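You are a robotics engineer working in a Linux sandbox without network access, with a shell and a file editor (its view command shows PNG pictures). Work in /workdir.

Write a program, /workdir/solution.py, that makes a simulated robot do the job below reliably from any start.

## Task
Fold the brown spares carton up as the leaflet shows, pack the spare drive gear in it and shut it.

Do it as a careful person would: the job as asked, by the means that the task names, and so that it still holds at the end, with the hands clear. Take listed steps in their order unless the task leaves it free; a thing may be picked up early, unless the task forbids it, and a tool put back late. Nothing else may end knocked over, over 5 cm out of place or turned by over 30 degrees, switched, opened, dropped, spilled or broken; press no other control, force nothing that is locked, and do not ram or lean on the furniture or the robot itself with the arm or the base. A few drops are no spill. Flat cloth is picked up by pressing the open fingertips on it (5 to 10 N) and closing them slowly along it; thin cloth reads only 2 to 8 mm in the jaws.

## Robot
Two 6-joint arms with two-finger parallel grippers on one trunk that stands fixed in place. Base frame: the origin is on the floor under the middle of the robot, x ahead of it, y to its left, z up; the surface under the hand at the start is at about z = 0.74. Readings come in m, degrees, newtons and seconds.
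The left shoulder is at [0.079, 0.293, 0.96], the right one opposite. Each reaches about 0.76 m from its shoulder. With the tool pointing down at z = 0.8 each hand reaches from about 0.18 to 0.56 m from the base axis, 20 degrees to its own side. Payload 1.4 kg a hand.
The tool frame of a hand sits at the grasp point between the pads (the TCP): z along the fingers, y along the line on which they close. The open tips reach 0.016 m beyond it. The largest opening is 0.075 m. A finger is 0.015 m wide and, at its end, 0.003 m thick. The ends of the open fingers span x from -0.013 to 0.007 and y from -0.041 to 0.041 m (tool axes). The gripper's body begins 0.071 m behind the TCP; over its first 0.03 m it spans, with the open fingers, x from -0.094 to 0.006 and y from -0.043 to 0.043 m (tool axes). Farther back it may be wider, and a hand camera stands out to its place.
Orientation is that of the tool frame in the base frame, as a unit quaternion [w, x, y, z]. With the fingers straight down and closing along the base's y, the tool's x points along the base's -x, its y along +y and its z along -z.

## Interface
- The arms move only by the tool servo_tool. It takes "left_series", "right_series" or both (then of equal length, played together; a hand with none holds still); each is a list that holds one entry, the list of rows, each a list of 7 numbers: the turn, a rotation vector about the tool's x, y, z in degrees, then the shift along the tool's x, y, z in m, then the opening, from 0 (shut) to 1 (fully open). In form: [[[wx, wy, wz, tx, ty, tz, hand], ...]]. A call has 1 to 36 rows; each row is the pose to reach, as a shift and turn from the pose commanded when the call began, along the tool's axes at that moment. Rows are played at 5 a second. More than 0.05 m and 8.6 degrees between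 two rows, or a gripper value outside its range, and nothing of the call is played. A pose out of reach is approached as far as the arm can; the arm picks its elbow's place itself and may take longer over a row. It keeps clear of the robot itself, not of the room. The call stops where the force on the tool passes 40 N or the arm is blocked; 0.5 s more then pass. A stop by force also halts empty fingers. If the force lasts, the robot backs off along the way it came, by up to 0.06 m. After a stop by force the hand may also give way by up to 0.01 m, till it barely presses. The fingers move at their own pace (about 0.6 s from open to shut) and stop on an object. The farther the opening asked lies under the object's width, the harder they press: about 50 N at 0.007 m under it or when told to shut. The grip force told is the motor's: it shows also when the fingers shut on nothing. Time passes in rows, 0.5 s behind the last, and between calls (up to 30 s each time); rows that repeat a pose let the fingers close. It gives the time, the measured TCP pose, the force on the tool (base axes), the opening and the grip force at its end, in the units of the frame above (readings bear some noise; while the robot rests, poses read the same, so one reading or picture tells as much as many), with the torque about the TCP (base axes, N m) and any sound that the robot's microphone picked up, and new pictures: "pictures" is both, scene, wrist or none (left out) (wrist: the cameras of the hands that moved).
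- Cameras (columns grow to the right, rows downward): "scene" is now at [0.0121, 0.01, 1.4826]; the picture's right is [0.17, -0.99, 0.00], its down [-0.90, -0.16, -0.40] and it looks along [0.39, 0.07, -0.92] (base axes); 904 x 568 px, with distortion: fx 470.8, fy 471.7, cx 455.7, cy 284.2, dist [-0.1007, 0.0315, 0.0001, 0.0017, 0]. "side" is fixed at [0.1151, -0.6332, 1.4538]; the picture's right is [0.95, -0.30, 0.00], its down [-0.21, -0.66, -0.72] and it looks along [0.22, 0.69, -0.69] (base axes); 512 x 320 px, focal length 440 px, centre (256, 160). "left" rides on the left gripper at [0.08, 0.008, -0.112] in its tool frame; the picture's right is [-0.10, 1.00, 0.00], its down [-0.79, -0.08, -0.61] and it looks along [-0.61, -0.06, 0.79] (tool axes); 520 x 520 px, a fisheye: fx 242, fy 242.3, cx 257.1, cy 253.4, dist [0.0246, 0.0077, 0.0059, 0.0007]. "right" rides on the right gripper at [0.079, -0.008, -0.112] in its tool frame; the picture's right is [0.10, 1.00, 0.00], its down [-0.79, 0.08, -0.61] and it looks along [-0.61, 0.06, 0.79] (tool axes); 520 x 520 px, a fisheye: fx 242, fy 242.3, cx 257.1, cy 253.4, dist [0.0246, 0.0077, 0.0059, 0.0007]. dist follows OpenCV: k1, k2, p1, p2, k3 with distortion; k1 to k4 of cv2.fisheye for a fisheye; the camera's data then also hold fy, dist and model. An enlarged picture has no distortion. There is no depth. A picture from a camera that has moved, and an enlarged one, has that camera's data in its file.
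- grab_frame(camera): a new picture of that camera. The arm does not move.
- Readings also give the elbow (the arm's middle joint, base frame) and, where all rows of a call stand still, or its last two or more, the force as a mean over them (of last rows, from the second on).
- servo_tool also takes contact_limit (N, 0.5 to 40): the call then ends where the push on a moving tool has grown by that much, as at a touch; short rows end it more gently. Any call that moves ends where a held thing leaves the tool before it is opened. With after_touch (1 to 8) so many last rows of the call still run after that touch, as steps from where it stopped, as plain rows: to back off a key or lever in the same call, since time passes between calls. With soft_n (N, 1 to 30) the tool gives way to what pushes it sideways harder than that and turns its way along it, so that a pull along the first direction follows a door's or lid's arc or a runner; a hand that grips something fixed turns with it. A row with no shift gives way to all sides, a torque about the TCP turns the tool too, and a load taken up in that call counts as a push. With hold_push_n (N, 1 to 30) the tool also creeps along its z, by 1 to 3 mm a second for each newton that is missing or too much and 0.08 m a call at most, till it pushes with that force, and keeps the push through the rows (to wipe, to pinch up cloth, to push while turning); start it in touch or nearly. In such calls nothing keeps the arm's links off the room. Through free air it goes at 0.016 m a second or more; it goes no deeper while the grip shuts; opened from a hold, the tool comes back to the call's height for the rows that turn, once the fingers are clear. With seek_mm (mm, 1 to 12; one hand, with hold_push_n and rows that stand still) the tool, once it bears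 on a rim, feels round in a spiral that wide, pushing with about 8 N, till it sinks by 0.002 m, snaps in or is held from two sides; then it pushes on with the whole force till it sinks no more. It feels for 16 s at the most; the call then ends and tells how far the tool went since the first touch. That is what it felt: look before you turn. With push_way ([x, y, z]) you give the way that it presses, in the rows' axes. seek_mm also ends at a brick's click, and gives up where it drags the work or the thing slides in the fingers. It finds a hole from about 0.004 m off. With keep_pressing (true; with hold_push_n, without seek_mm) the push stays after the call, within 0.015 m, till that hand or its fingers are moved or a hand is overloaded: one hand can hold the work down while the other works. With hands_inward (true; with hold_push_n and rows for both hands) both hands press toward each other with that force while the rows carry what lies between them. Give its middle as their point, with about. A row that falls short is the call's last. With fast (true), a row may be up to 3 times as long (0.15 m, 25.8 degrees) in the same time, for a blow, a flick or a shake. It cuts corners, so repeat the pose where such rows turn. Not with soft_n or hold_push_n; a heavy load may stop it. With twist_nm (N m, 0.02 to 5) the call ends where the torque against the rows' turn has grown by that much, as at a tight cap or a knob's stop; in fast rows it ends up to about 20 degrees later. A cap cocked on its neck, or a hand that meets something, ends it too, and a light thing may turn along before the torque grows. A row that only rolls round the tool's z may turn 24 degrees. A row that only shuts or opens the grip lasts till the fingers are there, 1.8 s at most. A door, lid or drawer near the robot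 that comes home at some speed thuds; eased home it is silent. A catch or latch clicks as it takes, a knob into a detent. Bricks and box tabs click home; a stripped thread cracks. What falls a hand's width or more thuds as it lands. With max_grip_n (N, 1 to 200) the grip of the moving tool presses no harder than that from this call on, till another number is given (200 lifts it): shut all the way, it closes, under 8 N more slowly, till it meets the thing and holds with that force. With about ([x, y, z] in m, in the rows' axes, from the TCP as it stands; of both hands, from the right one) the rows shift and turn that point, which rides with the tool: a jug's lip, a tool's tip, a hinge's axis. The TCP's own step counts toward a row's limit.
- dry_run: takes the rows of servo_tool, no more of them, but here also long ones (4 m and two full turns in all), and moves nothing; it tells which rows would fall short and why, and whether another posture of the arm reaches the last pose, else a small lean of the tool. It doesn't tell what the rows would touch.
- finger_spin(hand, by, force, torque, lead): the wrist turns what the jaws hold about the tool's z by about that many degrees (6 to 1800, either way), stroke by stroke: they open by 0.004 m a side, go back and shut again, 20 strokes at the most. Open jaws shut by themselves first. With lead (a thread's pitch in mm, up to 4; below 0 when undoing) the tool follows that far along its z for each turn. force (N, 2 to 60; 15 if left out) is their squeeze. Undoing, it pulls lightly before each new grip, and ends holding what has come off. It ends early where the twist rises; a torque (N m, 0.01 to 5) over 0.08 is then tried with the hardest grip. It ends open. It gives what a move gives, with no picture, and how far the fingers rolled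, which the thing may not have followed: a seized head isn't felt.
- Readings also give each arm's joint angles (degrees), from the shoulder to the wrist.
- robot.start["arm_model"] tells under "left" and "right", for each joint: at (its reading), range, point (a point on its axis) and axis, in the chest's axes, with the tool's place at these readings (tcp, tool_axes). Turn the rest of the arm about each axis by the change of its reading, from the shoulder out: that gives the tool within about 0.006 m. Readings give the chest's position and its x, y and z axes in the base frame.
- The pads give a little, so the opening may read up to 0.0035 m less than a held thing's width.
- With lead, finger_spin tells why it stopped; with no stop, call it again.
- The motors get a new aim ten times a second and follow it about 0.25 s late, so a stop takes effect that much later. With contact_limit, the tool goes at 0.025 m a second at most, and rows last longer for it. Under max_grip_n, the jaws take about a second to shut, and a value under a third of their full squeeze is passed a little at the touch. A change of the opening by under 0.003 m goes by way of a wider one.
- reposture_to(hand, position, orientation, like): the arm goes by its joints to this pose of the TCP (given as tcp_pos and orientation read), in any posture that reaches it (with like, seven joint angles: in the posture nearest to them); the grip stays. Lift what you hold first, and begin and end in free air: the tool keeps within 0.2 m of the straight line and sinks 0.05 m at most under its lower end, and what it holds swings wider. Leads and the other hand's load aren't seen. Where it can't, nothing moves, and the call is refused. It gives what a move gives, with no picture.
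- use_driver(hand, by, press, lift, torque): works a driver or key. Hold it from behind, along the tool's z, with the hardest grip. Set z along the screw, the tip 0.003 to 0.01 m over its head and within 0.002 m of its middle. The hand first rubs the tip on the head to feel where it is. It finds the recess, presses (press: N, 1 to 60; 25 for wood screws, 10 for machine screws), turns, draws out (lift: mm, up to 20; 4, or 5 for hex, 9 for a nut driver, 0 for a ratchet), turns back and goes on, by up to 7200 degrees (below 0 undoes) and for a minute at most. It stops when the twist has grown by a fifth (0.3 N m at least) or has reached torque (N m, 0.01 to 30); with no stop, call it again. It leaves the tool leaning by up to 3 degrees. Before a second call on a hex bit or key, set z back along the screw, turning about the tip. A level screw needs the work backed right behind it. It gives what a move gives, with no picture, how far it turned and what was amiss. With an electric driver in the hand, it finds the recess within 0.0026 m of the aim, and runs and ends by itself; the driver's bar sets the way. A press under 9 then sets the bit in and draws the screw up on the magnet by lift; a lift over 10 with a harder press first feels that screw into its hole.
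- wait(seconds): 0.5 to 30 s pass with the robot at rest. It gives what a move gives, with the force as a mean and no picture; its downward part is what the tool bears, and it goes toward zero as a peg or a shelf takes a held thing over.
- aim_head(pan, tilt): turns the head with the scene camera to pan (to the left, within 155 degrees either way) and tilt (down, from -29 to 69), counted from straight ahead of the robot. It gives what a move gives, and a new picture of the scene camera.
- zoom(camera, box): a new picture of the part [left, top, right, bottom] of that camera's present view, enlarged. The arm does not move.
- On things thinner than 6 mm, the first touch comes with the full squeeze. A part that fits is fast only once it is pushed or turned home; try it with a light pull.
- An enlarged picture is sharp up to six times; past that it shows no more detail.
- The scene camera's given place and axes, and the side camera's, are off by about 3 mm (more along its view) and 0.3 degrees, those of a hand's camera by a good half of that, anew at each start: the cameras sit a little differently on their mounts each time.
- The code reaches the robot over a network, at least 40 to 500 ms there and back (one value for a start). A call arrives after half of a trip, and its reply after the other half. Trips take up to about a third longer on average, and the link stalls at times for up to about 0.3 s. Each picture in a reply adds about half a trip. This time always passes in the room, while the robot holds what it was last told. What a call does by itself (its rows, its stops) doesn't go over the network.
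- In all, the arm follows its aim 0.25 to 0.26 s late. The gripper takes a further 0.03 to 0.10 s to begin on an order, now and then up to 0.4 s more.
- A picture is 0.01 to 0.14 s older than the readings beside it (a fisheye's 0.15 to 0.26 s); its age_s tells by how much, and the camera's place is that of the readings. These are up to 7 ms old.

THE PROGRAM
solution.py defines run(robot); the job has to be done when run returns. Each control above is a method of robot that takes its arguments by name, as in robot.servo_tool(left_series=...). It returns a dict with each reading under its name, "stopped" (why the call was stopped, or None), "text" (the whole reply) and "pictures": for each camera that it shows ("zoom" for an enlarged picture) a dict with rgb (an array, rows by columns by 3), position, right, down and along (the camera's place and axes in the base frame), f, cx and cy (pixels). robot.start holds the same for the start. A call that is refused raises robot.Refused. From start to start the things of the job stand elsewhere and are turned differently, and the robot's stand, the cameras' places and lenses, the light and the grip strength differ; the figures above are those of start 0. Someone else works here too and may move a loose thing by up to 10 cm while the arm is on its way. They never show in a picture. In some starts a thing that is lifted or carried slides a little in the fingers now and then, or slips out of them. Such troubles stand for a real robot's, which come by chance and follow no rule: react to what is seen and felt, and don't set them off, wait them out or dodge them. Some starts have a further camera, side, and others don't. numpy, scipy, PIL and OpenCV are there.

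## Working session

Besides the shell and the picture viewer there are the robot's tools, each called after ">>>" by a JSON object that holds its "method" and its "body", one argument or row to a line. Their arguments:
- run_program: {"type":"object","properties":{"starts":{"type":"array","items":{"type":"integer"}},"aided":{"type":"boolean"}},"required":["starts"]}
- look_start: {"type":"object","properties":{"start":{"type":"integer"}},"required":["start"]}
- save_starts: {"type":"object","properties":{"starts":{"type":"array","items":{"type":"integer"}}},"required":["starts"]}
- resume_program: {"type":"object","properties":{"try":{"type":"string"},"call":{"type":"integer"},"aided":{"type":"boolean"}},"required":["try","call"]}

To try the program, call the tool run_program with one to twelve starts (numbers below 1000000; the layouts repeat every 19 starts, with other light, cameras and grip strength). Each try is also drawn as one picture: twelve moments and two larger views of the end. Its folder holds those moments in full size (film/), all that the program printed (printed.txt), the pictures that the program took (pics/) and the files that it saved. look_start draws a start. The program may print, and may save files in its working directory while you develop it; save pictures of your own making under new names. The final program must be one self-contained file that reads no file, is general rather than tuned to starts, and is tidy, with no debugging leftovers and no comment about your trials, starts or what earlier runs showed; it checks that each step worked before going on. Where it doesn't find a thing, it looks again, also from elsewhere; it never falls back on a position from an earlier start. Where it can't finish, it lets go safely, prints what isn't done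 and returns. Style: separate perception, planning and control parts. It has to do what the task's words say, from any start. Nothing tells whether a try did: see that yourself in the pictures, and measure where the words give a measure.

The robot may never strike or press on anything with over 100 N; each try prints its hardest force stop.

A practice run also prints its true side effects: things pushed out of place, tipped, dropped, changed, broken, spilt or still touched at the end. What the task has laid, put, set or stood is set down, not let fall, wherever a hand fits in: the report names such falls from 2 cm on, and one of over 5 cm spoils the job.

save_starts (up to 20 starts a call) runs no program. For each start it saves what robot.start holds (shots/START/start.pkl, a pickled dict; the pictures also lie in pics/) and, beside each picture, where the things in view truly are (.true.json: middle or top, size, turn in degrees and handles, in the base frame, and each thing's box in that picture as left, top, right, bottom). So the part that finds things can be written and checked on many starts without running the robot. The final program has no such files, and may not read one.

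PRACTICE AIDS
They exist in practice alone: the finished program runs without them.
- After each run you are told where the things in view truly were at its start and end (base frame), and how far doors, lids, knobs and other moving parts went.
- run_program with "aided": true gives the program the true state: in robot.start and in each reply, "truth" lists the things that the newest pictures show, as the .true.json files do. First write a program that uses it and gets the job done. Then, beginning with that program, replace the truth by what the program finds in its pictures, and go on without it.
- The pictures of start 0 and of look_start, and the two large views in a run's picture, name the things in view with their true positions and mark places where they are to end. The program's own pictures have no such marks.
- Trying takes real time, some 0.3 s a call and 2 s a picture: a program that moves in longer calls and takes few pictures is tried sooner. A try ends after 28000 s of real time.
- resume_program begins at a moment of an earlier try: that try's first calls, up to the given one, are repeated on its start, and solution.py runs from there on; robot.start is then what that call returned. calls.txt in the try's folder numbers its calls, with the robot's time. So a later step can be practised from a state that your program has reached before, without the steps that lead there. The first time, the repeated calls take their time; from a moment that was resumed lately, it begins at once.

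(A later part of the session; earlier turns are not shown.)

>>> {"method": "run_program", "body": {
  "starts": [16,13,3,18,4,0,15,11],
  "aided": true
}}

```text
start 16: the program ran to its end; ended at 742 s after 336 calls; force stops 2, the hardest at 51 N; side effects: none; picture: runs/049_start16/film.png
truly, at the start (base frame, m): brown spares carton middle [0.395, -0.248, 0.741], turned 28.0 degrees; spare drive gear middle [0.25, 0.044, 0.759], turned 21.0 degrees; brown spares carton inside top [0.394, -0.246, 0.743], turned 28.0 degrees; brown spares carton lid flap middle [0.275, -0.026, 0.741], turned to -0.0 degrees (shut 90.0, open 0.0); brown spares carton left front ear middle [0.345, -0.374, 0.741], turned to -0.0 degrees (shut 90.0, open 0.0); brown spares carton left side middle [0.303, -0.297, 0.741], turned to -0.0 degrees (shut 90.0, open 0.0); brown spares carton lid middle [0.312, -0.095, 0.741], turned to -0.0 degrees (shut 90.0, open 0.0); brown spares carton left lid wing middle [0.23, -0.137, 0.741], turned to 0.0 degrees (shut 90.0, open 0.0); brown spares carton right lid wing middle [0.392, -0.049, 0.741], turned to 0.0 degrees (shut 90.0, open 0.0); brown spares carton front wall middle [0.437, -0.326, 0.741], turned to -0.0 degrees (shut 90.0, open 0.0); brown spares carton wall top middle [0.452, -0.353, 0.741], turned to -0.0 degrees (shut 90.0, open 0.0); brown spares carton left back ear middle [0.262, -0.22, 0.741], turned to 0.0 degrees (shut 90.0, open 0.0); brown spares carton inner wall middle [0.467, -0.38, 0.741], turned to -0.0 degrees (shut 90.0, open 0.0); brown spares carton back wall middle [0.352, -0.169, 0.741], turned to -0.0 degrees (shut 90.0, open 0.0); brown spares carton right back ear middle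 [0.445, -0.121, 0.741], turned to 0.0 degrees (shut 90.0, open 0.0); brown spares carton right front ear middle [0.528, -0.275, 0.741], turned to -0.0 degrees (shut 90.0, open 0.0)
truly, at the end (base frame, m): brown spares carton middle [0.352, -0.2, 0.742], turned -3.0 degrees; spare drive gear middle [0.478, 0.32, 0.759], turned 73.0 degrees; brown spares carton inside top [0.352, -0.198, 0.743], turned -3.0 degrees; brown spares carton wall top middle [0.346, -0.297, 0.788], turned to 11.4 degrees (shut 90.0, open 0.0); brown spares carton inner wall middle [0.347, -0.279, 0.81], turned to 72.7 degrees (shut 90.0, open 0.0); brown spares carton left front ear middle [0.299, -0.257, 0.771], turned to 85.7 degrees (shut 90.0, open 0.0); brown spares carton front wall middle [0.347, -0.278, 0.763], turned to 51.9 degrees (shut 90.0, open 0.0); brown spares carton right front ear middle [0.399, -0.263, 0.772], turned to 85.7 degrees (shut 90.0, open 0.0); brown spares carton left side middle [0.273, -0.195, 0.769], turned to 85.8 degrees (shut 90.0, open 0.0); brown spares carton right side middle [0.431, -0.205, 0.769], turned to 83.0 degrees (shut 90.0, open 0.0); brown spares carton left back ear middle [0.306, -0.133, 0.771], turned to 79.6 degrees (shut 90.0, open 0.0); brown spares carton right back ear middle [0.406, -0.142, 0.772], turned to 84.7 degrees (shut 90.0, open 0.0); brown spares carton back wall middle [0.357, -0.111, 0.742], turned to -0.0 degrees (shut 90.0, open 0.0); brown spares carton left lid wing middle [0.27, -0.018, 0.742], turned to 0.4 degrees (shut 90.0, open 0.0); brown spares carton lid flap middle [0.367, 0.052, 0.742], turned to 0.2 degrees (shut 90.0, open 0.0); brown spares carton lid middle [0.362, -0.027, 0.742], turned to 0.0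 degrees (shut 90.0, open 0.0)
truly, parts that move: brown spares carton lid flap turns from 90 (shut) to 0 (open) degrees: -0 at the start, -0.1 to 0.6 on the way, 0.2 at the end; brown spares carton left front ear turns from 90 (shut) to 0 (open) degrees: -0 at the start, -24 to 145.4 on the way, 85.7 at the end; brown spares carton left side turns from 90 (shut) to 0 (open) degrees: -0 at the start, -0 to 145 on the way, 85.8 at the end; brown spares carton lid turns from 90 (shut) to 0 (open) degrees: -0 at the start, -0.5 to 1.9 on the way, 0 at the end; brown spares carton left lid wing turns from 90 (shut) to 0 (open) degrees: 0 at the start, 0 to 0.4 on the way, 0.4 at the end; brown spares carton right lid wing turns from 90 (shut) to 0 (open) degrees: 0 at the start, 0 to 0.2 on the way, 0.2 at the end; brown spares carton front wall turns from 90 (shut) to 0 (open) degrees: -0 at the start, -2 to 90.5 on the way, 51.9 at the end; brown spares carton wall top turns from 90 (shut) to 0 (open) degrees: -0 at the start, -0.6 to 60.4 on the way, 11.4 at the end
336 FAILED Trouble('the tabs do not click home')
end 336 741.4

start 13: the program ran to its end; ended at 787 s after 304 calls; force stops 0; side effects: none; picture: runs/049_start13/film.png
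truly, at the start (base frame, m): brown spares carton middle [0.319, -0.048, 0.741], turned -177.0 degrees; spare drive gear middle [0.301, 0.349, 0.759], turned 88.0 degrees; brown spares carton inside top [0.319, -0.05, 0.743], turned -177.0 degrees; brown spares carton right side middle [0.215, -0.054, 0.741], turned to -0.0 degrees (shut 90.0, open 0.0); brown spares carton back wall middle [0.323, -0.137, 0.741], turned to -0.0 degrees (shut 90.0, open 0.0); brown spares carton right back ear middle [0.22, -0.141, 0.741], turned to 0.0 degrees (shut 90.0, open 0.0); brown spares carton front wall middle [0.314, 0.041, 0.741], turned to -0.0 degrees (shut 90.0, open 0.0); brown spares carton right front ear middle [0.211, 0.034, 0.741], turned to -0.0 degrees (shut 90.0, open 0.0); brown spares carton wall top middle [0.313, 0.072, 0.741], turned to -0.0 degrees (shut 90.0, open 0.0); brown spares carton inner wall middle [0.311, 0.102, 0.741], turned to -0.0 degrees (shut 90.0, open 0.0); brown spares carton left side middle [0.423, -0.043, 0.741], turned to -0.0 degrees (shut 90.0, open 0.0); brown spares carton lid middle [0.328, -0.221, 0.741], turned to -0.0 degrees (shut 90.0, open 0.0); brown spares carton left back ear middle [0.427, -0.13, 0.741], turned to 0.0 degrees (shut 90.0, open 0.0); brown spares carton right lid wing middle [0.236, -0.229, 0.741], turned to 0.0 degrees (shut 90.0, open 0.0); brown spares carton left front ear middle [0.418, 0.045, 0.741], turned to -0.0 degrees (shut 90.0, open 0.0); brown spares carton left lid wing middle [0.42, -0.219, 0.741], turned to 0.0 degrees (shut 90.0, open 0.0)
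truly, at the end (base frame, m): brown spares carton middle [0.367, 0.131, 0.742], turned 178.0 degrees; spare drive gear middle [0.503, 0.304, 0.759], turned 75.0 degrees; brown spares carton inside top [0.367, 0.129, 0.743], turned 178.0 degrees; brown spares carton wall top middle [0.369, 0.19, 0.797], turned to 86.0 degrees (shut 90.0, open 0.0); brown spares carton right front ear middle [0.322, 0.191, 0.769], turned to 89.6 degrees (shut 90.0, open 0.0); brown spares carton front wall middle [0.369, 0.193, 0.769], turned to 89.5 degrees (shut 90.0, open 0.0); brown spares carton inner wall middle [0.369, 0.186, 0.77], turned to 93.2 degrees (shut 90.0, open 0.0); brown spares carton left front ear middle [0.416, 0.188, 0.769], turned to 89.6 degrees (shut 90.0, open 0.0); brown spares carton right side middle [0.29, 0.134, 0.769], turned to 89.3 degrees (shut 90.0, open 0.0); brown spares carton lid flap middle [0.359, -0.121, 0.742], turned to 0.2 degrees (shut 90.0, open 0.0); brown spares carton left side middle [0.444, 0.129, 0.769], turned to 89.3 degrees (shut 90.0, open 0.0); brown spares carton right back ear middle [0.317, 0.072, 0.769], turned to 85.1 degrees (shut 90.0, open 0.0); notepad middle [0.635, -0.52, 0.744], turned -86.0 degrees; brown spares carton left back ear middle [0.413, 0.069, 0.769], turned to 84.9 degrees (shut 90.0, open 0.0); brown spares carton right lid wing middle [0.269, -0.042, 0.742], turned to 1.1 degrees (shut 90.0, open 0.0); brown spares carton back wall middle [0.364, 0.042, 0.742], turned to -0.0 degrees (shut 90.0, open 0.0)
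truly, parts that move: brown spares carton right side turns from 90 (shut) to 0 (open) degrees: -0 at the start, -0 to 142.5 on the way, 89.3 at the end; brown spares carton back wall turns from 90 (shut) to 0 (open) degrees: -0 at the start, -1.2 to 1.6 on the way, -0 at the end; brown spares carton right back ear turns from 90 (shut) to 0 (open) degrees: 0 at the start, -17.3 to 145.4 on the way, 85.1 at the end; brown spares carton front wall turns from 90 (shut) to 0 (open) degrees: -0 at the start, -1.6 to 90.5 on the way, 89.5 at the end; brown spares carton right front ear turns from 90 (shut) to 0 (open) degrees: -0 at the start, -17.4 to 145.4 on the way, 89.6 at the end; brown spares carton wall top turns from 90 (shut) to 0 (open) degrees: -0 at the start, -0.5 to 91.3 on the way, 86 at the end; brown spares carton inner wall turns from 90 (shut) to 0 (open) degrees: -0 at the start, -0 to 122.4 on the way, 93.2 at the end; brown spares carton left side turns from 90 (shut) to 0 (open) degrees: -0 at the start, -0 to 140.1 on the way, 89.3 at the end
304 FAILED Trouble('the tabs do not click home')
end 304 783.5

start 3: the program ran to its end; ended at 950 s after 384 calls; force stops 1, the hardest at 43 N; side effects: none; picture: runs/049_start3/film.png
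truly, at the start (base frame, m): brown spares carton middle [0.375, -0.249, 0.741], turned 142.0 degrees; spare drive gear middle [0.483, -0.01, 0.759], turned 154.0 degrees; brown spares carton inside top [0.374, -0.25, 0.743], turned 142.0 degrees; brown spares carton back wall middle [0.321, -0.319, 0.741], turned to -0.0 degrees (shut 90.0, open 0.0); brown spares carton lid middle [0.269, -0.386, 0.741], turned to -0.0 degrees (shut 90.0, open 0.0); brown spares carton right back ear middle [0.24, -0.254, 0.741], turned to 0.0 degrees (shut 90.0, open 0.0); brown spares carton right lid wing middle [0.195, -0.332, 0.741], turned to 0.0 degrees (shut 90.0, open 0.0); brown spares carton left back ear middle [0.404, -0.381, 0.741], turned to 0.0 degrees (shut 90.0, open 0.0); brown spares carton left lid wing middle [0.341, -0.444, 0.741], turned to 0.0 degrees (shut 90.0, open 0.0); brown spares carton lid flap middle [0.221, -0.448, 0.741], turned to -0.0 degrees (shut 90.0, open 0.0); brown spares carton right side middle [0.293, -0.185, 0.741], turned to -0.0 degrees (shut 90.0, open 0.0); brown spares carton left side middle [0.458, -0.312, 0.741], turned to -0.0 degrees (shut 90.0, open 0.0); brown spares carton front wall middle [0.43, -0.178, 0.741], turned to -0.0 degrees (shut 90.0, open 0.0); brown spares carton right front ear middle [0.347, -0.116, 0.741], turned to -0.0 degrees (shut 90.0, open 0.0); brown spares carton left front ear middle [0.511, -0.243, 0.741], turned to -0.0 degrees (shut 90.0, open 0.0); brown spares carton wall top middle [0.449, -0.153, 0.741], turned to -0.0 degrees (shut 90.0, open 0.0)
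truly, at the end (base frame, m): brown spares carton middle [0.332, 0.154, 0.741], turned -179.0 degrees; spare drive gear middle [0.334, 0.093, 0.762], turned -170.0 degrees; brown spares carton inside top [0.332, 0.153, 0.743], turned -179.0 degrees; brown spares carton wall top middle [0.331, 0.213, 0.796], turned to 92.9 degrees (shut 90.0, open 0.0); brown spares carton right front ear middle [0.284, 0.212, 0.769], turned to 89.6 degrees (shut 90.0, open 0.0); brown spares carton front wall middle [0.331, 0.216, 0.769], turned to 89.5 degrees (shut 90.0, open 0.0); brown spares carton inner wall middle [0.331, 0.209, 0.769], turned to 86.4 degrees (shut 90.0, open 0.0); brown spares carton left front ear middle [0.378, 0.213, 0.769], turned to 89.6 degrees (shut 90.0, open 0.0); brown spares carton right side middle [0.255, 0.154, 0.769], turned to 89.7 degrees (shut 90.0, open 0.0); brown spares carton left side middle [0.408, 0.155, 0.769], turned to 89.7 degrees (shut 90.0, open 0.0); brown spares carton right back ear middle [0.283, 0.085, 0.769], turned to 68.1 degrees (shut 90.0, open 0.0); brown spares carton lid flap middle [0.334, -0.078, 0.795], turned to 56.0 degrees (shut 90.0, open 0.0); brown spares carton left back ear middle [0.382, 0.084, 0.769], turned to 64.9 degrees (shut 90.0, open 0.0); brown spares carton back wall middle [0.333, 0.065, 0.742], turned to 0.2 degrees (shut 90.0, open 0.0); pinion shaft middle [0.385, 0.817, 0.78], turned -90.0 degrees; brown spares carton right lid wing middle [0.261, -0.015, 0.777], turned to 88.7 degrees (shut 90.0, open 0.0)
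truly, parts that move: brown spares carton back wall turns from 90 (shut) to 0 (open) degrees: -0 at the start, -1.2 to 87.8 on the way, 0.2 at the end; brown spares carton lid turns from 90 (shut) to 0 (open) degrees: -0 at the start, -0.8 to 63 on the way, 15.7 at the end; brown spares carton right back ear turns from 90 (shut) to 0 (open) degrees: 0 at the start, -13.5 to 145.1 on the way, 68.1 at the end; brown spares carton right lid wing turns from 90 (shut) to 0 (open) degrees: 0 at the start, -0.3 to 151.5 on the way, 88.7 at the end; brown spares carton left back ear turns from 90 (shut) to 0 (open) degrees: 0 at the start, -14.8 to 144.7 on the way, 64.9 at the end; brown spares carton left lid wing turns from 90 (shut) to 0 (open) degrees: 0 at the start, 0 to 149.8 on the way, 87.6 at the end; brown spares carton lid flap turns from 90 (shut) to 0 (open) degrees: -0 at the start, -33.9 to 126.7 on the way, 56 at the end; brown spares carton right side turns from 90 (shut) to 0 (open) degrees: -0 at the start, -0 to 141.2 on the way, 89.7 at the end
384 FAILED Trouble('the lid does not stay shut')
end 384 947.6

start 18: the program ran to its end; ended at 643 s after 257 calls; force stops 3, the hardest at 42 N; side effects: none; picture: runs/049_start18/film.png
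truly, at the start (base frame, m): brown spares carton middle [0.304, -0.043, 0.741], turned 147.0 degrees; spare drive gear middle [0.536, 0.06, 0.759], turned -103.0 degrees; brown spares carton inside top [0.303, -0.044, 0.743], turned 147.0 degrees; brown spares carton right front ear middle [0.264, 0.087, 0.741], turned to -0.0 degrees (shut 90.0, open 0.0); brown spares carton inner wall middle [0.385, 0.084, 0.741], turned to -0.0 degrees (shut 90.0, open 0.0); brown spares carton wall top middle [0.369, 0.058, 0.741], turned to -0.0 degrees (shut 90.0, open 0.0); brown spares carton front wall middle [0.352, 0.032, 0.741], turned to -0.0 degrees (shut 90.0, open 0.0); brown spares carton right side middle [0.217, 0.013, 0.741], turned to -0.0 degrees (shut 90.0, open 0.0); brown spares carton left back ear middle [0.345, -0.173, 0.741], turned to 0.0 degrees (shut 90.0, open 0.0); brown spares carton back wall middle [0.256, -0.118, 0.741], turned to -0.0 degrees (shut 90.0, open 0.0); brown spares carton left lid wing middle [0.287, -0.241, 0.741], turned to 0.0 degrees (shut 90.0, open 0.0); brown spares carton left front ear middle [0.439, -0.025, 0.741], turned to -0.0 degrees (shut 90.0, open 0.0); brown spares carton lid middle [0.211, -0.189, 0.741], turned to -0.0 degrees (shut 90.0, open 0.0); brown spares carton left side middle [0.392, -0.099, 0.741], turned to -0.0 degrees (shut 90.0, open 0.0); brown spares carton lid flap middle [0.168, -0.256, 0.741], turned to -0.0 degrees (shut 90.0, open 0.0); brown spares carton right back ear middle [0.169, -0.061, 0.741], turned to 0.0 degrees (shut 90.0, open 0.0)
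truly, at the end (base frame, m): brown spares carton middle [0.334, 0.025, 0.742], turned 178.0 degrees; spare drive gear middle [0.536, 0.06, 0.759], turned -103.0 degrees; brown spares carton inside top [0.334, 0.023, 0.743], turned 178.0 degrees; brown spares carton lid flap middle [0.328, -0.228, 0.742], turned to 0.1 degrees (shut 90.0, open 0.0); brown spares carton wall top middle [0.337, 0.129, 0.781], turned to 14.2 degrees (shut 90.0, open 0.0); brown spares carton inner wall middle [0.337, 0.118, 0.807], turned to 62.8 degrees (shut 90.0, open 0.0); brown spares carton right lid wing middle [0.238, -0.149, 0.742], turned to 0.1 degrees (shut 90.0, open 0.0); brown spares carton lid middle [0.33, -0.149, 0.742], turned to -0.0 degrees (shut 90.0, open 0.0); brown spares carton front wall middle [0.337, 0.107, 0.76], turned to 41.5 degrees (shut 90.0, open 0.0); brown spares carton left lid wing middle [0.422, -0.154, 0.742], turned to 0.1 degrees (shut 90.0, open 0.0); brown spares carton right front ear middle [0.277, 0.088, 0.778], turned to 82.8 degrees (shut 90.0, open 0.0); brown spares carton left front ear middle [0.387, 0.085, 0.772], turned to 83.5 degrees (shut 90.0, open 0.0); brown spares carton back wall middle [0.332, -0.065, 0.742], turned to 0.0 degrees (shut 90.0, open 0.0); brown spares carton right back ear middle [0.274, -0.034, 0.778], turned to 85.1 degrees (shut 90.0, open 0.0); brown spares carton right side middle [0.248, 0.027, 0.767], turned to 68.9 degrees (shut 90.0, open 0.0); brown spares carton left back ear middle [0.384, -0.038, 0.772], turned to 84.6 degrees (shut 90.0, open 0.0)
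truly, parts that move: brown spares carton right front ear turns from 90 (shut) to 0 (open) degrees: -0 at the start, -13.6 to 145.9 on the way, 82.8 at the end; brown spares carton inner wall turns from 90 (shut) to 0 (open) degrees: -0 at the start, -0 to 123.4 on the way, 62.8 at the end; brown spares carton wall top turns from 90 (shut) to 0 (open) degrees: -0 at the start, -0.4 to 36.4 on the way, 14.2 at the end; brown spares carton front wall turns from 90 (shut) to 0 (open) degrees: -0 at the start, -4.4 to 91.2 on the way, 41.5 at the end; brown spares carton right side turns from 90 (shut) to 0 (open) degrees: -0 at the start, -0 to 141.3 on the way, 68.9 at the end; brown spares carton left back ear turns from 90 (shut) to 0 (open) degrees: 0 at the start, -11 to 144.7 on the way, 84.6 at the end; brown spares carton back wall turns from 90 (shut) to 0 (open) degrees: -0 at the start, -0.6 to 1.4 on the way, 0 at the end; brown spares carton left lid wing turns from 90 (shut) to 0 (open) degrees: 0 at the start, 0 to 0.1 on the way, 0.1 at the end
257 FAILED Trouble('the tabs do not click home')
end 257 642.1

start 4: the program ran to its end; ended at 157 s after 109 calls; force stops 0; side effects: none; picture: runs/049_start4/film.png
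truly, at the start (base frame, m): brown spares carton middle [0.289, -0.092, 0.741], turned 165.0 degrees; spare drive gear middle [0.236, 0.158, 0.759], turned -142.0 degrees; brown spares carton inside top [0.288, -0.094, 0.743], turned 165.0 degrees; brown spares carton back wall middle [0.266, -0.178, 0.741], turned to -0.0 degrees (shut 90.0, open 0.0); brown spares carton left back ear middle [0.367, -0.203, 0.741], turned to 0.0 degrees (shut 90.0, open 0.0); brown spares carton left side middle [0.389, -0.118, 0.741], turned to -0.0 degrees (shut 90.0, open 0.0); brown spares carton lid middle [0.245, -0.26, 0.741], turned to -0.0 degrees (shut 90.0, open 0.0); brown spares carton left lid wing middle [0.334, -0.285, 0.741], turned to 0.0 degrees (shut 90.0, open 0.0); brown spares carton right back ear middle [0.166, -0.151, 0.741], turned to 0.0 degrees (shut 90.0, open 0.0); brown spares carton right front ear middle [0.21, 0.019, 0.741], turned to -0.0 degrees (shut 90.0, open 0.0); brown spares carton inner wall middle [0.326, 0.054, 0.741], turned to -0.0 degrees (shut 90.0, open 0.0); brown spares carton right side middle [0.188, -0.066, 0.741], turned to -0.0 degrees (shut 90.0, open 0.0); brown spares carton wall top middle [0.319, 0.024, 0.741], turned to -0.0 degrees (shut 90.0, open 0.0); brown spares carton front wall middle [0.311, -0.006, 0.741], turned to -0.0 degrees (shut 90.0, open 0.0); brown spares carton left front ear middle [0.411, -0.033, 0.741], turned to -0.0 degrees (shut 90.0, open 0.0); brown spares carton right lid wing middle [0.155, -0.239, 0.741], turned to 0.0 degrees (shut 90.0, open 0.0)
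truly, at the end (base frame, m): brown spares carton middle [0.266, -0.168, 0.741], turned 170.0 degrees; spare drive gear middle [0.486, 0.316, 0.759], turned -75.0 degrees; brown spares carton inside top [0.265, -0.17, 0.743], turned 170.0 degrees; brown spares carton lid flap middle [0.223, -0.417, 0.741], turned to 0.0 degrees (shut 90.0, open 0.0); brown spares carton left lid wing middle [0.326, -0.358, 0.742], turned to 0.0 degrees (shut 90.0, open 0.0); brown spares carton lid middle [0.236, -0.339, 0.742], turned to -0.0 degrees (shut 90.0, open 0.0); brown spares carton right lid wing middle [0.145, -0.326, 0.742], turned to 0.0 degrees (shut 90.0, open 0.0); brown spares carton left back ear middle [0.353, -0.272, 0.742], turned to 0.1 degrees (shut 90.0, open 0.0); brown spares carton back wall middle [0.251, -0.256, 0.742], turned to 0.0 degrees (shut 90.0, open 0.0); brown spares carton right back ear middle [0.148, -0.237, 0.742], turned to 0.1 degrees (shut 90.0, open 0.0); brown spares carton left side middle [0.368, -0.186, 0.742], turned to 0.0 degrees (shut 90.0, open 0.0); brown spares carton right side middle [0.163, -0.151, 0.741], turned to 0.0 degrees (shut 90.0, open 0.0); brown spares carton left front ear middle [0.383, -0.1, 0.742], turned to 0.0 degrees (shut 90.0, open 0.0); brown spares carton front wall middle [0.281, -0.08, 0.742], turned to 0.0 degrees (shut 90.0, open 0.0); brown spares carton right front ear middle [0.178, -0.065, 0.742], turned to 0.0 degrees (shut 90.0, open 0.0); brown spares carton wall top middle [0.286, -0.05, 0.742], turned to -0.0 degrees (shut 90.0, open 0.0)
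truly, parts that move: brown spares carton back wall turns from 90 (shut) to 0 (open) degrees: -0 at the start, -0 to -0 on the way, 0 at the end; brown spares carton left back ear turns from 90 (shut) to 0 (open) degrees: 0 at the start, 0 to 0.1 on the way, 0.1 at the end; brown spares carton left side turns from 90 (shut) to 0 (open) degrees: -0 at the start, -0 to -0 on the way, 0 at the end; brown spares carton lid turns from 90 (shut) to 0 (open) degrees: -0 at the start, -0 to -0 on the way, -0 at the end; brown spares carton left lid wing turns from 90 (shut) to 0 (open) degrees: 0 at the start, 0 to 0 on the way, 0 at the end; brown spares carton right back ear turns from 90 (shut) to 0 (open) degrees: 0 at the start, 0 to 0.1 on the way, 0.1 at the end; brown spares carton right front ear turns from 90 (shut) to 0 (open) degrees: -0 at the start, -0 to -0 on the way, 0 at the end; brown spares carton inner wall turns from 90 (shut) to 0 (open) degrees: -0 at the start, -0 to -0 on the way, -0 at the end
109 FAILED Trouble('the carton does not slide into place')
end 109 156.1

start 0: the program ran to its end; ended at 987 s after 386 calls; force stops 1, the hardest at 43 N; side effects: none; picture: runs/049_start0/film.png
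truly, at the start (base frame, m): brown spares carton middle [0.26, -0.002, 0.741], turned -152.0 degrees; spare drive gear middle [0.468, 0.241, 0.759], turned 99.0 degrees; brown spares carton inside top [0.261, -0.004, 0.743], turned -152.0 degrees; brown spares carton left front ear middle [0.31, 0.124, 0.741], turned to -0.0 degrees (shut 90.0, open 0.0); brown spares carton back wall middle [0.302, -0.081, 0.741], turned to -0.0 degrees (shut 90.0, open 0.0); brown spares carton left side middle [0.352, 0.047, 0.741], turned to -0.0 degrees (shut 90.0, open 0.0); brown spares carton right back ear middle [0.21, -0.129, 0.741], turned to 0.0 degrees (shut 90.0, open 0.0); brown spares carton right side middle [0.168, -0.052, 0.741], turned to -0.0 degrees (shut 90.0, open 0.0); brown spares carton lid middle [0.342, -0.155, 0.741], turned to -0.0 degrees (shut 90.0, open 0.0); brown spares carton wall top middle [0.203, 0.104, 0.741], turned to -0.0 degrees (shut 90.0, open 0.0); brown spares carton inner wall middle [0.189, 0.13, 0.741], turned to -0.0 degrees (shut 90.0, open 0.0); brown spares carton front wall middle [0.218, 0.076, 0.741], turned to -0.0 degrees (shut 90.0, open 0.0); brown spares carton right lid wing middle [0.263, -0.201, 0.741], turned to 0.0 degrees (shut 90.0, open 0.0); brown spares carton left back ear middle [0.393, -0.03, 0.741], turned to 0.0 degrees (shut 90.0, open 0.0); brown spares carton left lid wing middle [0.425, -0.114, 0.741], turned to 0.0 degrees (shut 90.0, open 0.0); brown spares carton right front ear middle [0.127, 0.026, 0.741], turned to -0.0 degrees (shut 90.0, open 0.0)
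truly, at the end (base frame, m): brown spares carton middle [0.327, 0.099, 0.741], turned 178.0 degrees; spare drive gear middle [0.333, 0.066, 0.762], turned 99.0 degrees; brown spares carton inside top [0.327, 0.097, 0.743], turned 178.0 degrees; brown spares carton wall top middle [0.329, 0.157, 0.796], turned to 92.8 degrees (shut 90.0, open 0.0); brown spares carton right front ear middle [0.282, 0.159, 0.769], turned to 89.6 degrees (shut 90.0, open 0.0); brown spares carton front wall middle [0.33, 0.16, 0.769], turned to 89.5 degrees (shut 90.0, open 0.0); brown spares carton inner wall middle [0.329, 0.153, 0.769], turned to 86.5 degrees (shut 90.0, open 0.0); brown spares carton left front ear middle [0.377, 0.155, 0.769], turned to 89.6 degrees (shut 90.0, open 0.0); brown spares carton lid flap middle [0.319, -0.093, 0.852], turned to 53.3 degrees (shut 90.0, open 0.0); brown spares carton right side middle [0.25, 0.102, 0.769], turned to 89.7 degrees (shut 90.0, open 0.0); brown spares carton lid middle [0.32, -0.057, 0.789], turned to 38.8 degrees (shut 90.0, open 0.0); brown spares carton left side middle [0.404, 0.095, 0.769], turned to 89.6 degrees (shut 90.0, open 0.0); brown spares carton right lid wing middle [0.249, -0.042, 0.805], turned to 89.6 degrees (shut 90.0, open 0.0); notepad middle [0.635, -0.52, 0.744], turned -86.0 degrees; brown spares carton left lid wing middle [0.395, -0.048, 0.804], turned to 82.6 degrees (shut 90.0, open 0.0); brown spares carton right back ear middle [0.277, 0.04, 0.769], turned to 86.2 degrees (shut 90.0, open 0.0)
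truly, parts that move: brown spares carton left front ear turns from 90 (shut) to 0 (open) degrees: -0 at the start, -9.3 to 146.2 on the way, 89.6 at the end; brown spares carton back wall turns from 90 (shut) to 0 (open) degrees: -0 at the start, -1.3 to 90.4 on the way, 7 at the end; brown spares carton left side turns from 90 (shut) to 0 (open) degrees: -0 at the start, -0 to 139.2 on the way, 89.6 at the end; brown spares carton right back ear turns from 90 (shut) to 0 (open) degrees: 0 at the start, -23.1 to 146 on the way, 86.2 at the end; brown spares carton right side turns from 90 (shut) to 0 (open) degrees: -0 at the start, -0 to 144.7 on the way, 89.7 at the end; brown spares carton lid turns from 90 (shut) to 0 (open) degrees: -0 at the start, -0.2 to 100.9 on the way, 38.8 at the end; brown spares carton wall top turns from 90 (shut) to 0 (open) degrees: -0 at the start, -1.1 to 94.2 on the way, 92.8 at the end; brown spares carton inner wall turns from 90 (shut) to 0 (open) degrees: -0 at the start, -0 to 123.7 on the way, 86.5 at the end
386 FAILED Trouble('the lid does not stay shut')
end 386 984.9

start 15: the program ran to its end; ended at 716 s after 273 calls; force stops 2, the hardest at 49 N; side effects: none; picture: runs/049_start15/film.png
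truly, at the start (base frame, m): brown spares carton middle [0.251, -0.08, 0.741], turned 161.0 degrees; spare drive gear middle [0.507, 0.183, 0.759], turned -136.0 degrees; brown spares carton inside top [0.25, -0.082, 0.743], turned 161.0 degrees; brown spares carton left side middle [0.349, -0.114, 0.741], turned to -0.0 degrees (shut 90.0, open 0.0); brown spares carton left back ear middle [0.321, -0.197, 0.741], turned to 0.0 degrees (shut 90.0, open 0.0); brown spares carton back wall middle [0.222, -0.165, 0.741], turned to -0.0 degrees (shut 90.0, open 0.0); brown spares carton left front ear middle [0.377, -0.031, 0.741], turned to -0.0 degrees (shut 90.0, open 0.0); brown spares carton front wall middle [0.279, 0.004, 0.741], turned to -0.0 degrees (shut 90.0, open 0.0); brown spares carton left lid wing middle [0.282, -0.277, 0.741], turned to 0.0 degrees (shut 90.0, open 0.0); brown spares carton wall top middle [0.289, 0.033, 0.741], turned to -0.0 degrees (shut 90.0, open 0.0); brown spares carton lid middle [0.195, -0.245, 0.741], turned to -0.0 degrees (shut 90.0, open 0.0); brown spares carton right side middle [0.152, -0.047, 0.741], turned to -0.0 degrees (shut 90.0, open 0.0); brown spares carton right back ear middle [0.124, -0.13, 0.741], turned to 0.0 degrees (shut 90.0, open 0.0); brown spares carton inner wall middle [0.299, 0.062, 0.741], turned to -0.0 degrees (shut 90.0, open 0.0); brown spares carton right front ear middle [0.18, 0.036, 0.741], turned to -0.0 degrees (shut 90.0, open 0.0); brown spares carton lid flap middle [0.17, -0.32, 0.741], turned to -0.0 degrees (shut 90.0, open 0.0)
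truly, at the end (base frame, m): brown spares carton middle [0.335, 0.017, 0.742], turned 179.0 degrees; spare drive gear middle [0.507, 0.183, 0.759], turned -136.0 degrees; brown spares carton inside top [0.335, 0.015, 0.743], turned 179.0 degrees; brown spares carton lid flap middle [0.329, -0.236, 0.742], turned to 0.2 degrees (shut 90.0, open 0.0); brown spares carton right lid wing middle [0.239, -0.157, 0.742], turned to 0.6 degrees (shut 90.0, open 0.0); brown spares carton wall top middle [0.337, 0.114, 0.788], turned to 20.8 degrees (shut 90.0, open 0.0); brown spares carton lid middle [0.331, -0.156, 0.742], turned to -0.0 degrees (shut 90.0, open 0.0); brown spares carton inner wall middle [0.336, 0.092, 0.806], turned to 73.2 degrees (shut 90.0, open 0.0); brown spares carton front wall middle [0.336, 0.096, 0.763], turned to 51.5 degrees (shut 90.0, open 0.0); brown spares carton left lid wing middle [0.423, -0.161, 0.742], turned to 0.4 degrees (shut 90.0, open 0.0); brown spares carton right front ear middle [0.286, 0.078, 0.771], turned to 85.9 degrees (shut 90.0, open 0.0); brown spares carton left front ear middle [0.387, 0.076, 0.772], turned to 86.0 degrees (shut 90.0, open 0.0); carton leaflet middle [0.631, -0.299, 0.873], turned -110.0 degrees; brown spares carton back wall middle [0.333, -0.072, 0.742], turned to 0.0 degrees (shut 90.0, open 0.0); brown spares carton right back ear middle [0.284, -0.043, 0.771], turned to 85.1 degrees (shut 90.0, open 0.0); brown spares carton right side middle [0.256, 0.018, 0.769], turned to 85.3 degrees (shut 90.0, open 0.0)
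truly, parts that move: brown spares carton left side turns from 90 (shut) to 0 (open) degrees: -0 at the start, -0 to 139.5 on the way, 82.8 at the end; brown spares carton left back ear turns from 90 (shut) to 0 (open) degrees: 0 at the start, -9.9 to 145.7 on the way, 85.2 at the end; brown spares carton back wall turns from 90 (shut) to 0 (open) degrees: -0 at the start, -0.7 to 1.5 on the way, 0 at the end; brown spares carton left front ear turns from 90 (shut) to 0 (open) degrees: -0 at the start, -9.9 to 145.5 on the way, 86 at the end; brown spares carton front wall turns from 90 (shut) to 0 (open) degrees: -0 at the start, -2.9 to 90.5 on the way, 51.5 at the end; brown spares carton left lid wing turns from 90 (shut) to 0 (open) degrees: 0 at the start, 0 to 0.4 on the way, 0.4 at the end; brown spares carton wall top turns from 90 (shut) to 0 (open) degrees: -0 at the start, -0.7 to 60.5 on the way, 20.8 at the end; brown spares carton lid turns from 90 (shut) to 0 (open) degrees: -0 at the start, -0.5 to 2 on the way, -0 at the end
273 FAILED Trouble('the tabs do not click home')
end 273 715.7

start 11: the program ran to its end; ended at 987 s after 380 calls; force stops 0; side effects: none; picture: runs/049_start11/film.png
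truly, at the start (base frame, m): brown spares carton middle [0.333, -0.169, 0.741], turned -174.0 degrees; spare drive gear middle [0.332, 0.069, 0.759], turned 55.0 degrees; brown spares carton inside top [0.333, -0.171, 0.743], turned -174.0 degrees; brown spares carton right back ear middle [0.238, -0.267, 0.741], turned to 0.0 degrees (shut 90.0, open 0.0); brown spares carton back wall middle [0.342, -0.258, 0.741], turned to -0.0 degrees (shut 90.0, open 0.0); brown spares carton right lid wing middle [0.259, -0.354, 0.741], turned to 0.0 degrees (shut 90.0, open 0.0); brown spares carton lid middle [0.35, -0.342, 0.741], turned to -0.0 degrees (shut 90.0, open 0.0); brown spares carton right side middle [0.229, -0.18, 0.741], turned to -0.0 degrees (shut 90.0, open 0.0); brown spares carton left back ear middle [0.445, -0.246, 0.741], turned to 0.0 degrees (shut 90.0, open 0.0); brown spares carton left lid wing middle [0.442, -0.335, 0.741], turned to 0.0 degrees (shut 90.0, open 0.0); brown spares carton lid flap middle [0.358, -0.42, 0.741], turned to -0.0 degrees (shut 90.0, open 0.0); brown spares carton left side middle [0.436, -0.159, 0.741], turned to -0.0 degrees (shut 90.0, open 0.0); brown spares carton right front ear middle [0.22, -0.093, 0.741], turned to -0.0 degrees (shut 90.0, open 0.0); brown spares carton front wall middle [0.324, -0.08, 0.741], turned to -0.0 degrees (shut 90.0, open 0.0); brown spares carton wall top middle [0.32, -0.05, 0.741], turned to -0.0 degrees (shut 90.0, open 0.0); brown spares carton left front ear middle [0.427, -0.071, 0.741], turned to -0.0 degrees (shut 90.0, open 0.0)
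truly, at the end (base frame, m): brown spares carton middle [0.338, 0.016, 0.741], turned -180.0 degrees; spare drive gear middle [0.34, 0.016, 0.762], turned 93.0 degrees; brown spares carton inside top [0.338, 0.014, 0.743], turned -180.0 degrees; brown spares carton lid flap middle [0.339, -0.222, 0.788], turned to 54.9 degrees (shut 90.0, open 0.0); brown spares carton right lid wing middle [0.266, -0.156, 0.778], turned to 88.9 degrees (shut 90.0, open 0.0); brown spares carton lid middle [0.339, -0.156, 0.758], turned to 0.8 degrees (shut 90.0, open 0.0); brown spares carton left lid wing middle [0.411, -0.155, 0.778], turned to 88.7 degrees (shut 90.0, open 0.0); brown spares carton wall top middle [0.337, 0.074, 0.796], turned to 90.0 degrees (shut 90.0, open 0.0); brown spares carton right front ear middle [0.29, 0.074, 0.769], turned to 89.6 degrees (shut 90.0, open 0.0); brown spares carton front wall middle [0.337, 0.078, 0.769], turned to 89.5 degrees (shut 90.0, open 0.0); brown spares carton inner wall middle [0.337, 0.07, 0.769], turned to 89.2 degrees (shut 90.0, open 0.0); brown spares carton back wall middle [0.338, -0.073, 0.745], turned to 8.3 degrees (shut 90.0, open 0.0); brown spares carton left front ear middle [0.385, 0.074, 0.769], turned to 89.6 degrees (shut 90.0, open 0.0); brown spares carton right back ear middle [0.291, -0.045, 0.769], turned to 85.7 degrees (shut 90.0, open 0.0); carton leaflet middle [0.666, -0.294, 0.873], turned -107.0 degrees; brown spares carton left back ear middle [0.386, -0.045, 0.769], turned to 85.2 degrees (shut 90.0, open 0.0)
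truly, parts that move: brown spares carton right back ear turns from 90 (shut) to 0 (open) degrees: 0 at the start, -12.7 to 145.6 on the way, 85.7 at the end; brown spares carton back wall turns from 90 (shut) to 0 (open) degrees: -0 at the start, -2.1 to 90.4 on the way, 8.3 at the end; brown spares carton right lid wing turns from 90 (shut) to 0 (open) degrees: 0 at the start, -1 to 150.6 on the way, 88.9 at the end; brown spares carton lid turns from 90 (shut) to 0 (open) degrees: -0 at the start, -0.4 to 15.5 on the way, 0.8 at the end; brown spares carton right side turns from 90 (shut) to 0 (open) degrees: -0 at the start, -0 to 140.9 on the way, 89.3 at the end; brown spares carton left back ear turns from 90 (shut) to 0 (open) degrees: 0 at the start, -5.9 to 144.8 on the way, 85.2 at the end; brown spares carton left lid wing turns from 90 (shut) to 0 (open) degrees: 0 at the start, 0 to 150.1 on the way, 88.7 at the end; brown spares carton lid flap turns from 90 (shut) to 0 (open) degrees: -0 at the start, -34 to 121.3 on the way, 54.9 at the end
380 FAILED Trouble('the lid does not stay shut')
end 380 987.1
```

```bash
cd /workdir; for d in runs/049_*; do echo == $d; grep -E "TROUBLE|FAILED|NOTE" $d/trace.txt | cut -c1-260; grep CHECK $d/trace.txt | tail -1 | cut -c1-250; done
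```

```text
== runs/049_start0
  NOTE 241 None ['heard: click, click']
  NOTE 344 stopped in row 23 (right hand): the force on the tool passed its limit at 43 N (the readings are from after the stop); the commanded pose is now the measured one ['stopped in row 23 (right hand): the force on the tool passed its limit at 43 N (the r
[344] TROUBLE a move was cut short ['close_lid:1861', 'move:806', 'play:1954', 'play:790', 'cut_short:802'] | RBE=89 WT=86 BW=62 LID=59 FL=66 LW=88 RW=89 @=(334, 38, 741, 179, 0)
[386] FAILED Trouble('the lid does not stay shut') ['run:1968', 'shut:1880', 'require:34'] | LFE=90 RFE=90 LBE=85 RBE=86 LS=90 RS=90 FW=90 WT=93 IW=86 BW=7 LID=39 FL=53 LW=83 RW=90 @=(327, 99, 741, 178, 0)
[339] CHECKPOINT after packing the gear call 339 t 843.7 | LFE=90 RFE=90 LBE=85 RBE=86 LS=89 RS=89 FW=90 WT=87 IW=93 BW=33 LID=4 FL=65 LW=89 RW=90 @=(340, 26, 741, 182, 0)
== runs/049_start11
  NOTE 228 None ['heard: click, click']
[380] FAILED Trouble('the lid does not stay shut') ['run:1968', 'shut:1880', 'require:34'] | LFE=90 RFE=90 LBE=85 RBE=86 LS=89 RS=89 FW=90 WT=90 IW=89 BW=8 LID=1 FL=55 LW=89 RW=89 @=(338, 16, 741, 180, 0)
[326] CHECKPOINT after packing the gear call 326 t 805.4 | LFE=90 RFE=90 LBE=85 RBE=86 LS=89 RS=89 FW=90 WT=86 IW=93 BW=32 LID=4 FL=65 LW=89 RW=89 @=(336, 23, 741, 181, 0)
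== runs/049_start13
  NOTE 210 None ['heard: click, click']
  NOTE 296 None ["left hand out of reach, approached as far as the arm can: row 5 (row 5: the arm would meet the robot's body; short by 0.001 m and 3.0 degrees)"]
[296] TROUBLE a move was cut short ['roll_front_wall:1694', 'move:806', 'play:1954', 'play:790', 'cut_short:802'] | WT=88 IW=93 BW=1 @=(329, 2, 746, 178, 4)
  NOTE 297 None ["left hand out of reach, approached as far as the arm can: row 5 (row 5: the arm would meet the robot's body; short by 0.028 m and 0.0 degrees)"]
  NOTE 298 None ["left hand out of reach, approached as far as the arm can: row 5 (row 5: the arm would meet the robot's body; short by 0.023 m and 0.0 degrees)"]
  NOTE 299 None ["left hand out of reach, approached as far as the arm can: row 5 (row 5: the arm would meet the robot's body; short by 0.014 m and 0.0 degrees)"]
[304] FAILED Trouble('the tabs do not click home') ['run:1968', 'front_wall:1722', 'require:34'] | LFE=90 RFE=90 LBE=85 RBE=85 LS=89 RS=89 FW=90 WT=86 IW=93 LW=1 RW=1 @=(367, 131, 742, 178, 0)
[170] CHECKPOINT after folding the back ears in call 170 t 484.8 | LFE=86 RFE=86 LBE=86 RBE=86 LS=83 RS=85 @=(352, 0, 742, 180, 0)
== runs/049_start15
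  NOTE 210 stopped in row 2 (left hand): the held thing left the tool; the commanded pose is now the measured one ['stopped in row 2 (left hand): the held thing left the tool; the commanded pose is now the measured one']
  NOTE 211 stopped in row 1 (left hand): the held thing left the tool; the commanded pose is now the measured one ['stopped in row 1 (left hand): the held thing left the tool; the commanded pose is now the measured one']
[211] TROUBLE a thing slipped out of the fingers ['roll_front_wall:1687', 'work:821', 'move:806', 'play:1954', 'play:790', 'cut_short:801'] | LFE=90 RFE=90 LS=86 RS=86 FW=90 WT=14 IW=126 @=(333, -1, 741, 179, 0)
  NOTE 224 stopped in row 2 (left hand): the held thing left the tool; the commanded pose is now the measured one ['stopped in row 2 (left hand): the held thing left the tool; the commanded pose is now the measured one']
  NOTE 257 stopped in row 2 (left hand): the force on the tool passed its limit at 47 N (the readings are from after the stop); the commanded pose is now the measured one ['stopped in row 2 (left hand): the force on the tool passed its limit at 47 N (the readi
[257] TROUBLE a move was cut short ['roll_front_wall:1687', 'work:819', 'move:806', 'play:1954', 'play:790', 'cut_short:802'] | LFE=116 FW=81 WT=18 IW=96 @=(336, 15, 741, 178, 0)
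  NOTE 269 stopped in row 2 (left hand): the force on the tool passed its limit at 49 N (the readings are from after the stop); the commanded pose is now the measured one ['stopped in row 2 (left hand): the force on the tool passed its limit at 49 N (the readi
[269] TROUBLE a move was cut short ['roll_front_wall:1687', 'work:819', 'move:806', 'play:1954', 'play:790', 'cut_short:802'] | LFE=124 FW=87 WT=21 IW=89
[273] FAILED Trouble('the tabs do not click home') ['run:1968', 'front_wall:1722', 'require:34'] | LFE=86 RFE=86 LBE=85 RBE=85 LS=83 RS=85 FW=52 WT=21 IW=73 RW=1 @=(335, 17, 742, 179, 0)
[182] CHECKPOINT after folding the back ears in call 182 t 502.7 | LFE=86 RFE=86 LBE=86 RBE=86 LS=83 RS=86 @=(338, -8, 742, 179, 0)
== runs/049_start16
  NOTE 260 stopped in row 2 (right hand): the held thing left the tool; the commanded pose is now the measured one ['stopped in row 2 (right hand): the held thing left the tool; the commanded pose is now the measured one']
  NOTE 284 None ["right hand out of reach, approached as far as the arm can: row 4 (row 4: the arm would meet the robot's body; short by 0.015 m and 0.0 degrees)"]
[284] TROUBLE a move was cut short ['roll_front_wall:1703', 'move:806', 'play:1954', 'play:790', 'cut_short:802'] | FW=89 WT=50 IW=112 BW=1 @=(324, -8, 747, 2, 2)
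  NOTE 285 None ["right hand out of reach, approached as far as the arm can: row 5 (row 5: the arm would meet the robot's body; short by 0.026 m and 0.0 degrees)"]
  NOTE 286 None ["right hand out of reach, approached as far as the arm can: row 5 (row 5: the arm would meet the robot's body; short by 0.023 m and 0.0 degrees)"]
  NOTE 287 None ["right hand out of reach, approached as far as the arm can: row 5 (row 5: the arm would meet the robot's body; short by 0.02 m and 0.0 degrees)"]
  NOTE 302 stopped in row 2 (right hand): the held thing left the tool; the commanded pose is now the measured one ['stopped in row 2 (right hand): the held thing left the tool; the commanded pose is now the measured one']
[310] TROUBLE the left hand cannot reach where it is needed ['roll_front_wall:1696', 'hold:1471', 'swing:811', 'swing_to:668'] | LBE=82 WT=60 IW=120 @=(373, -197, 743, 359, 1)
  NOTE 320 stopped in row 2 (right hand): the force on the tool passed its limit at 51 N (the readings are from after the stop); the commanded pose is now the measured one ['stopped in row 2 (right hand): the force on the tool passed its limit at 51 N (the rea
[320] TROUBLE a move was cut short ['roll_front_wall:1687', 'work:819', 'move:806', 'play:1954', 'play:790', 'cut_short:802'] | RFE=112 FW=79 WT=25 IW=90 @=(351, -224, 741, 357, 0)
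  NOTE 332 stopped in row 2 (right hand): the force on the tool passed its limit at 49 N (the readings are from after the stop); the commanded pose is now the measured one ['stopped in row 2 (right hand): the force on the tool passed its limit at 49 N (the rea
[332] TROUBLE a move was cut short ['roll_front_wall:1687', 'work:819', 'move:806', 'play:1954', 'play:790', 'cut_short:802'] | LFE=88 RFE=89 RS=86 FW=81 WT=7 IW=108 @=(351, -220, 741, 357, 0)
[336] FAILED Trouble('the tabs do not click home') ['run:1968', 'front_wall:1722', 'require:34'] | LFE=86 RFE=86 LBE=80 RBE=85 LS=86 RS=83 FW=52 WT=11 IW=73 @=(352, -200, 742, 357, 0)
[232] CHECKPOINT after folding the back ears in call 232 t 533.8 | LFE=86 RFE=86 LBE=86 RBE=86 LS=86 RS=83 @=(328, 4, 742, 1, 0)
== runs/049_start18
  NOTE 175 stopped in row 3 (left hand): the force on the tool passed its limit at 40 N (the readings are from after the stop); the commanded pose is now the measured one ['stopped in row 3 (left hand): the force on the tool passed its limit at 40 N (the readi
[175] TROUBLE a move was cut short ['pinch:1601', 'pinch:1589', 'move:806', 'play:1954', 'play:790', 'cut_short:802'] | FW=0 @=(343, 3, 742, 180, 0)
  NOTE 210 stopped in row 2 (left hand): the force on the tool passed its limit at 42 N (the readings are from after the stop); the commanded pose is now the measured one ['stopped in row 2 (left hand): the force on the tool passed its limit at 42 N (the readi
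[210] TROUBLE a move was cut short ['roll_front_wall:1687', 'work:819', 'move:806', 'play:1954', 'play:790', 'cut_short:802'] | LFE=90 RBE=85 LS=86 RS=86 WT=36 IW=123 @=(334, 7, 741, 178, 0)
[228] TROUBLE the inner wall has not come down ['roll_front_wall:1690', 'require:34'] |
[246] TROUBLE the inner wall has not come down ['roll_front_wall:1690', 'require:34'] |
  NOTE 253 stopped in row 9 (right hand): the force on the tool passed its limit at 41 N (the readings are from after the stop); the commanded pose is now the measured one ['stopped in row 9 (right hand): the force on the tool passed its limit at 41 N (the rea
[253] TROUBLE a move was cut short ['roll_front_wall:1683', 'hold:1472', 'move:806', 'play:1954', 'play:790', 'cut_short:802'] | FW=41 @=(334, 27, 741, 178, 0)
[257] FAILED Trouble('the tabs do not click home') ['run:1968', 'front_wall:1722', 'require:34'] | LFE=84 RFE=83 LBE=85 RBE=85 LS=83 RS=69 FW=42 WT=14 IW=63 @=(334, 25, 742, 178, 0)
[170] CHECKPOINT after folding the back ears in call 170 t 452.3 | LFE=86 RFE=86 LBE=85 RBE=86 LS=83 RS=84 FW=-1 IW=1 @=(343, 1, 742, 180, 0)
== runs/049_start3
  NOTE 230 None ['heard: click, click']
  NOTE 351 stopped in row 22 (right hand): the force on the tool passed its limit at 43 N (the readings are from after the stop); the commanded pose is now the measured one ['stopped in row 22 (right hand): the force on the tool passed its limit at 43 N (the r
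[351] TROUBLE a move was cut short ['close_lid:1861', 'move:806', 'play:1954', 'play:790', 'cut_short:802'] | LBE=87 RBE=87 LS=89 RS=89 WT=90 IW=89 LID=62 FL=67 RW=89 @=(335, 37, 741, 182, 0)
  NOTE 378 stopped in row 14 (right hand): the held thing left the tool; the commanded pose is now the measured one ['stopped in row 14 (right hand): the held thing left the tool; the commanded pose is now the measured one']
[378] TROUBLE a thing slipped out of the fingers ['close_lid:1861', 'move:806', 'play:1954', 'play:790', 'cut_short:801'] | LBE=67 RBE=70 BW=0 LID=16 FL=56 @=(332, 160, 741, 180, 0)
[384] FAILED Trouble('the lid does not stay shut') ['run:1968', 'shut:1880', 'require:34'] | LFE=90 RFE=90 LBE=65 RBE=68 LS=90 RS=90 FW=90 WT=93 IW=86 LID=16 FL=56 LW=88 RW=89 @=(332, 154, 741, 181, 0)
[346] CHECKPOINT after packing the gear call 346 t 848.4 | LFE=90 RFE=90 LBE=85 RBE=86 LS=90 RS=90 FW=90 WT=91 IW=88 BW=30 LID=7 FL=65 LW=88 RW=90 @=(339, 22, 741, 181, 0)
== runs/049_start4
[109] FAILED Trouble('the carton does not slide into place') ['run:1968', 'arrange:1567', 'bring_to:1563', 'require:34'] | @=(266, -168, 741, 170, 0)
[11] CHECKPOINT after finding the blank call 11 t 22.2 | @=(289, -92, 741, 165, 0)
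```

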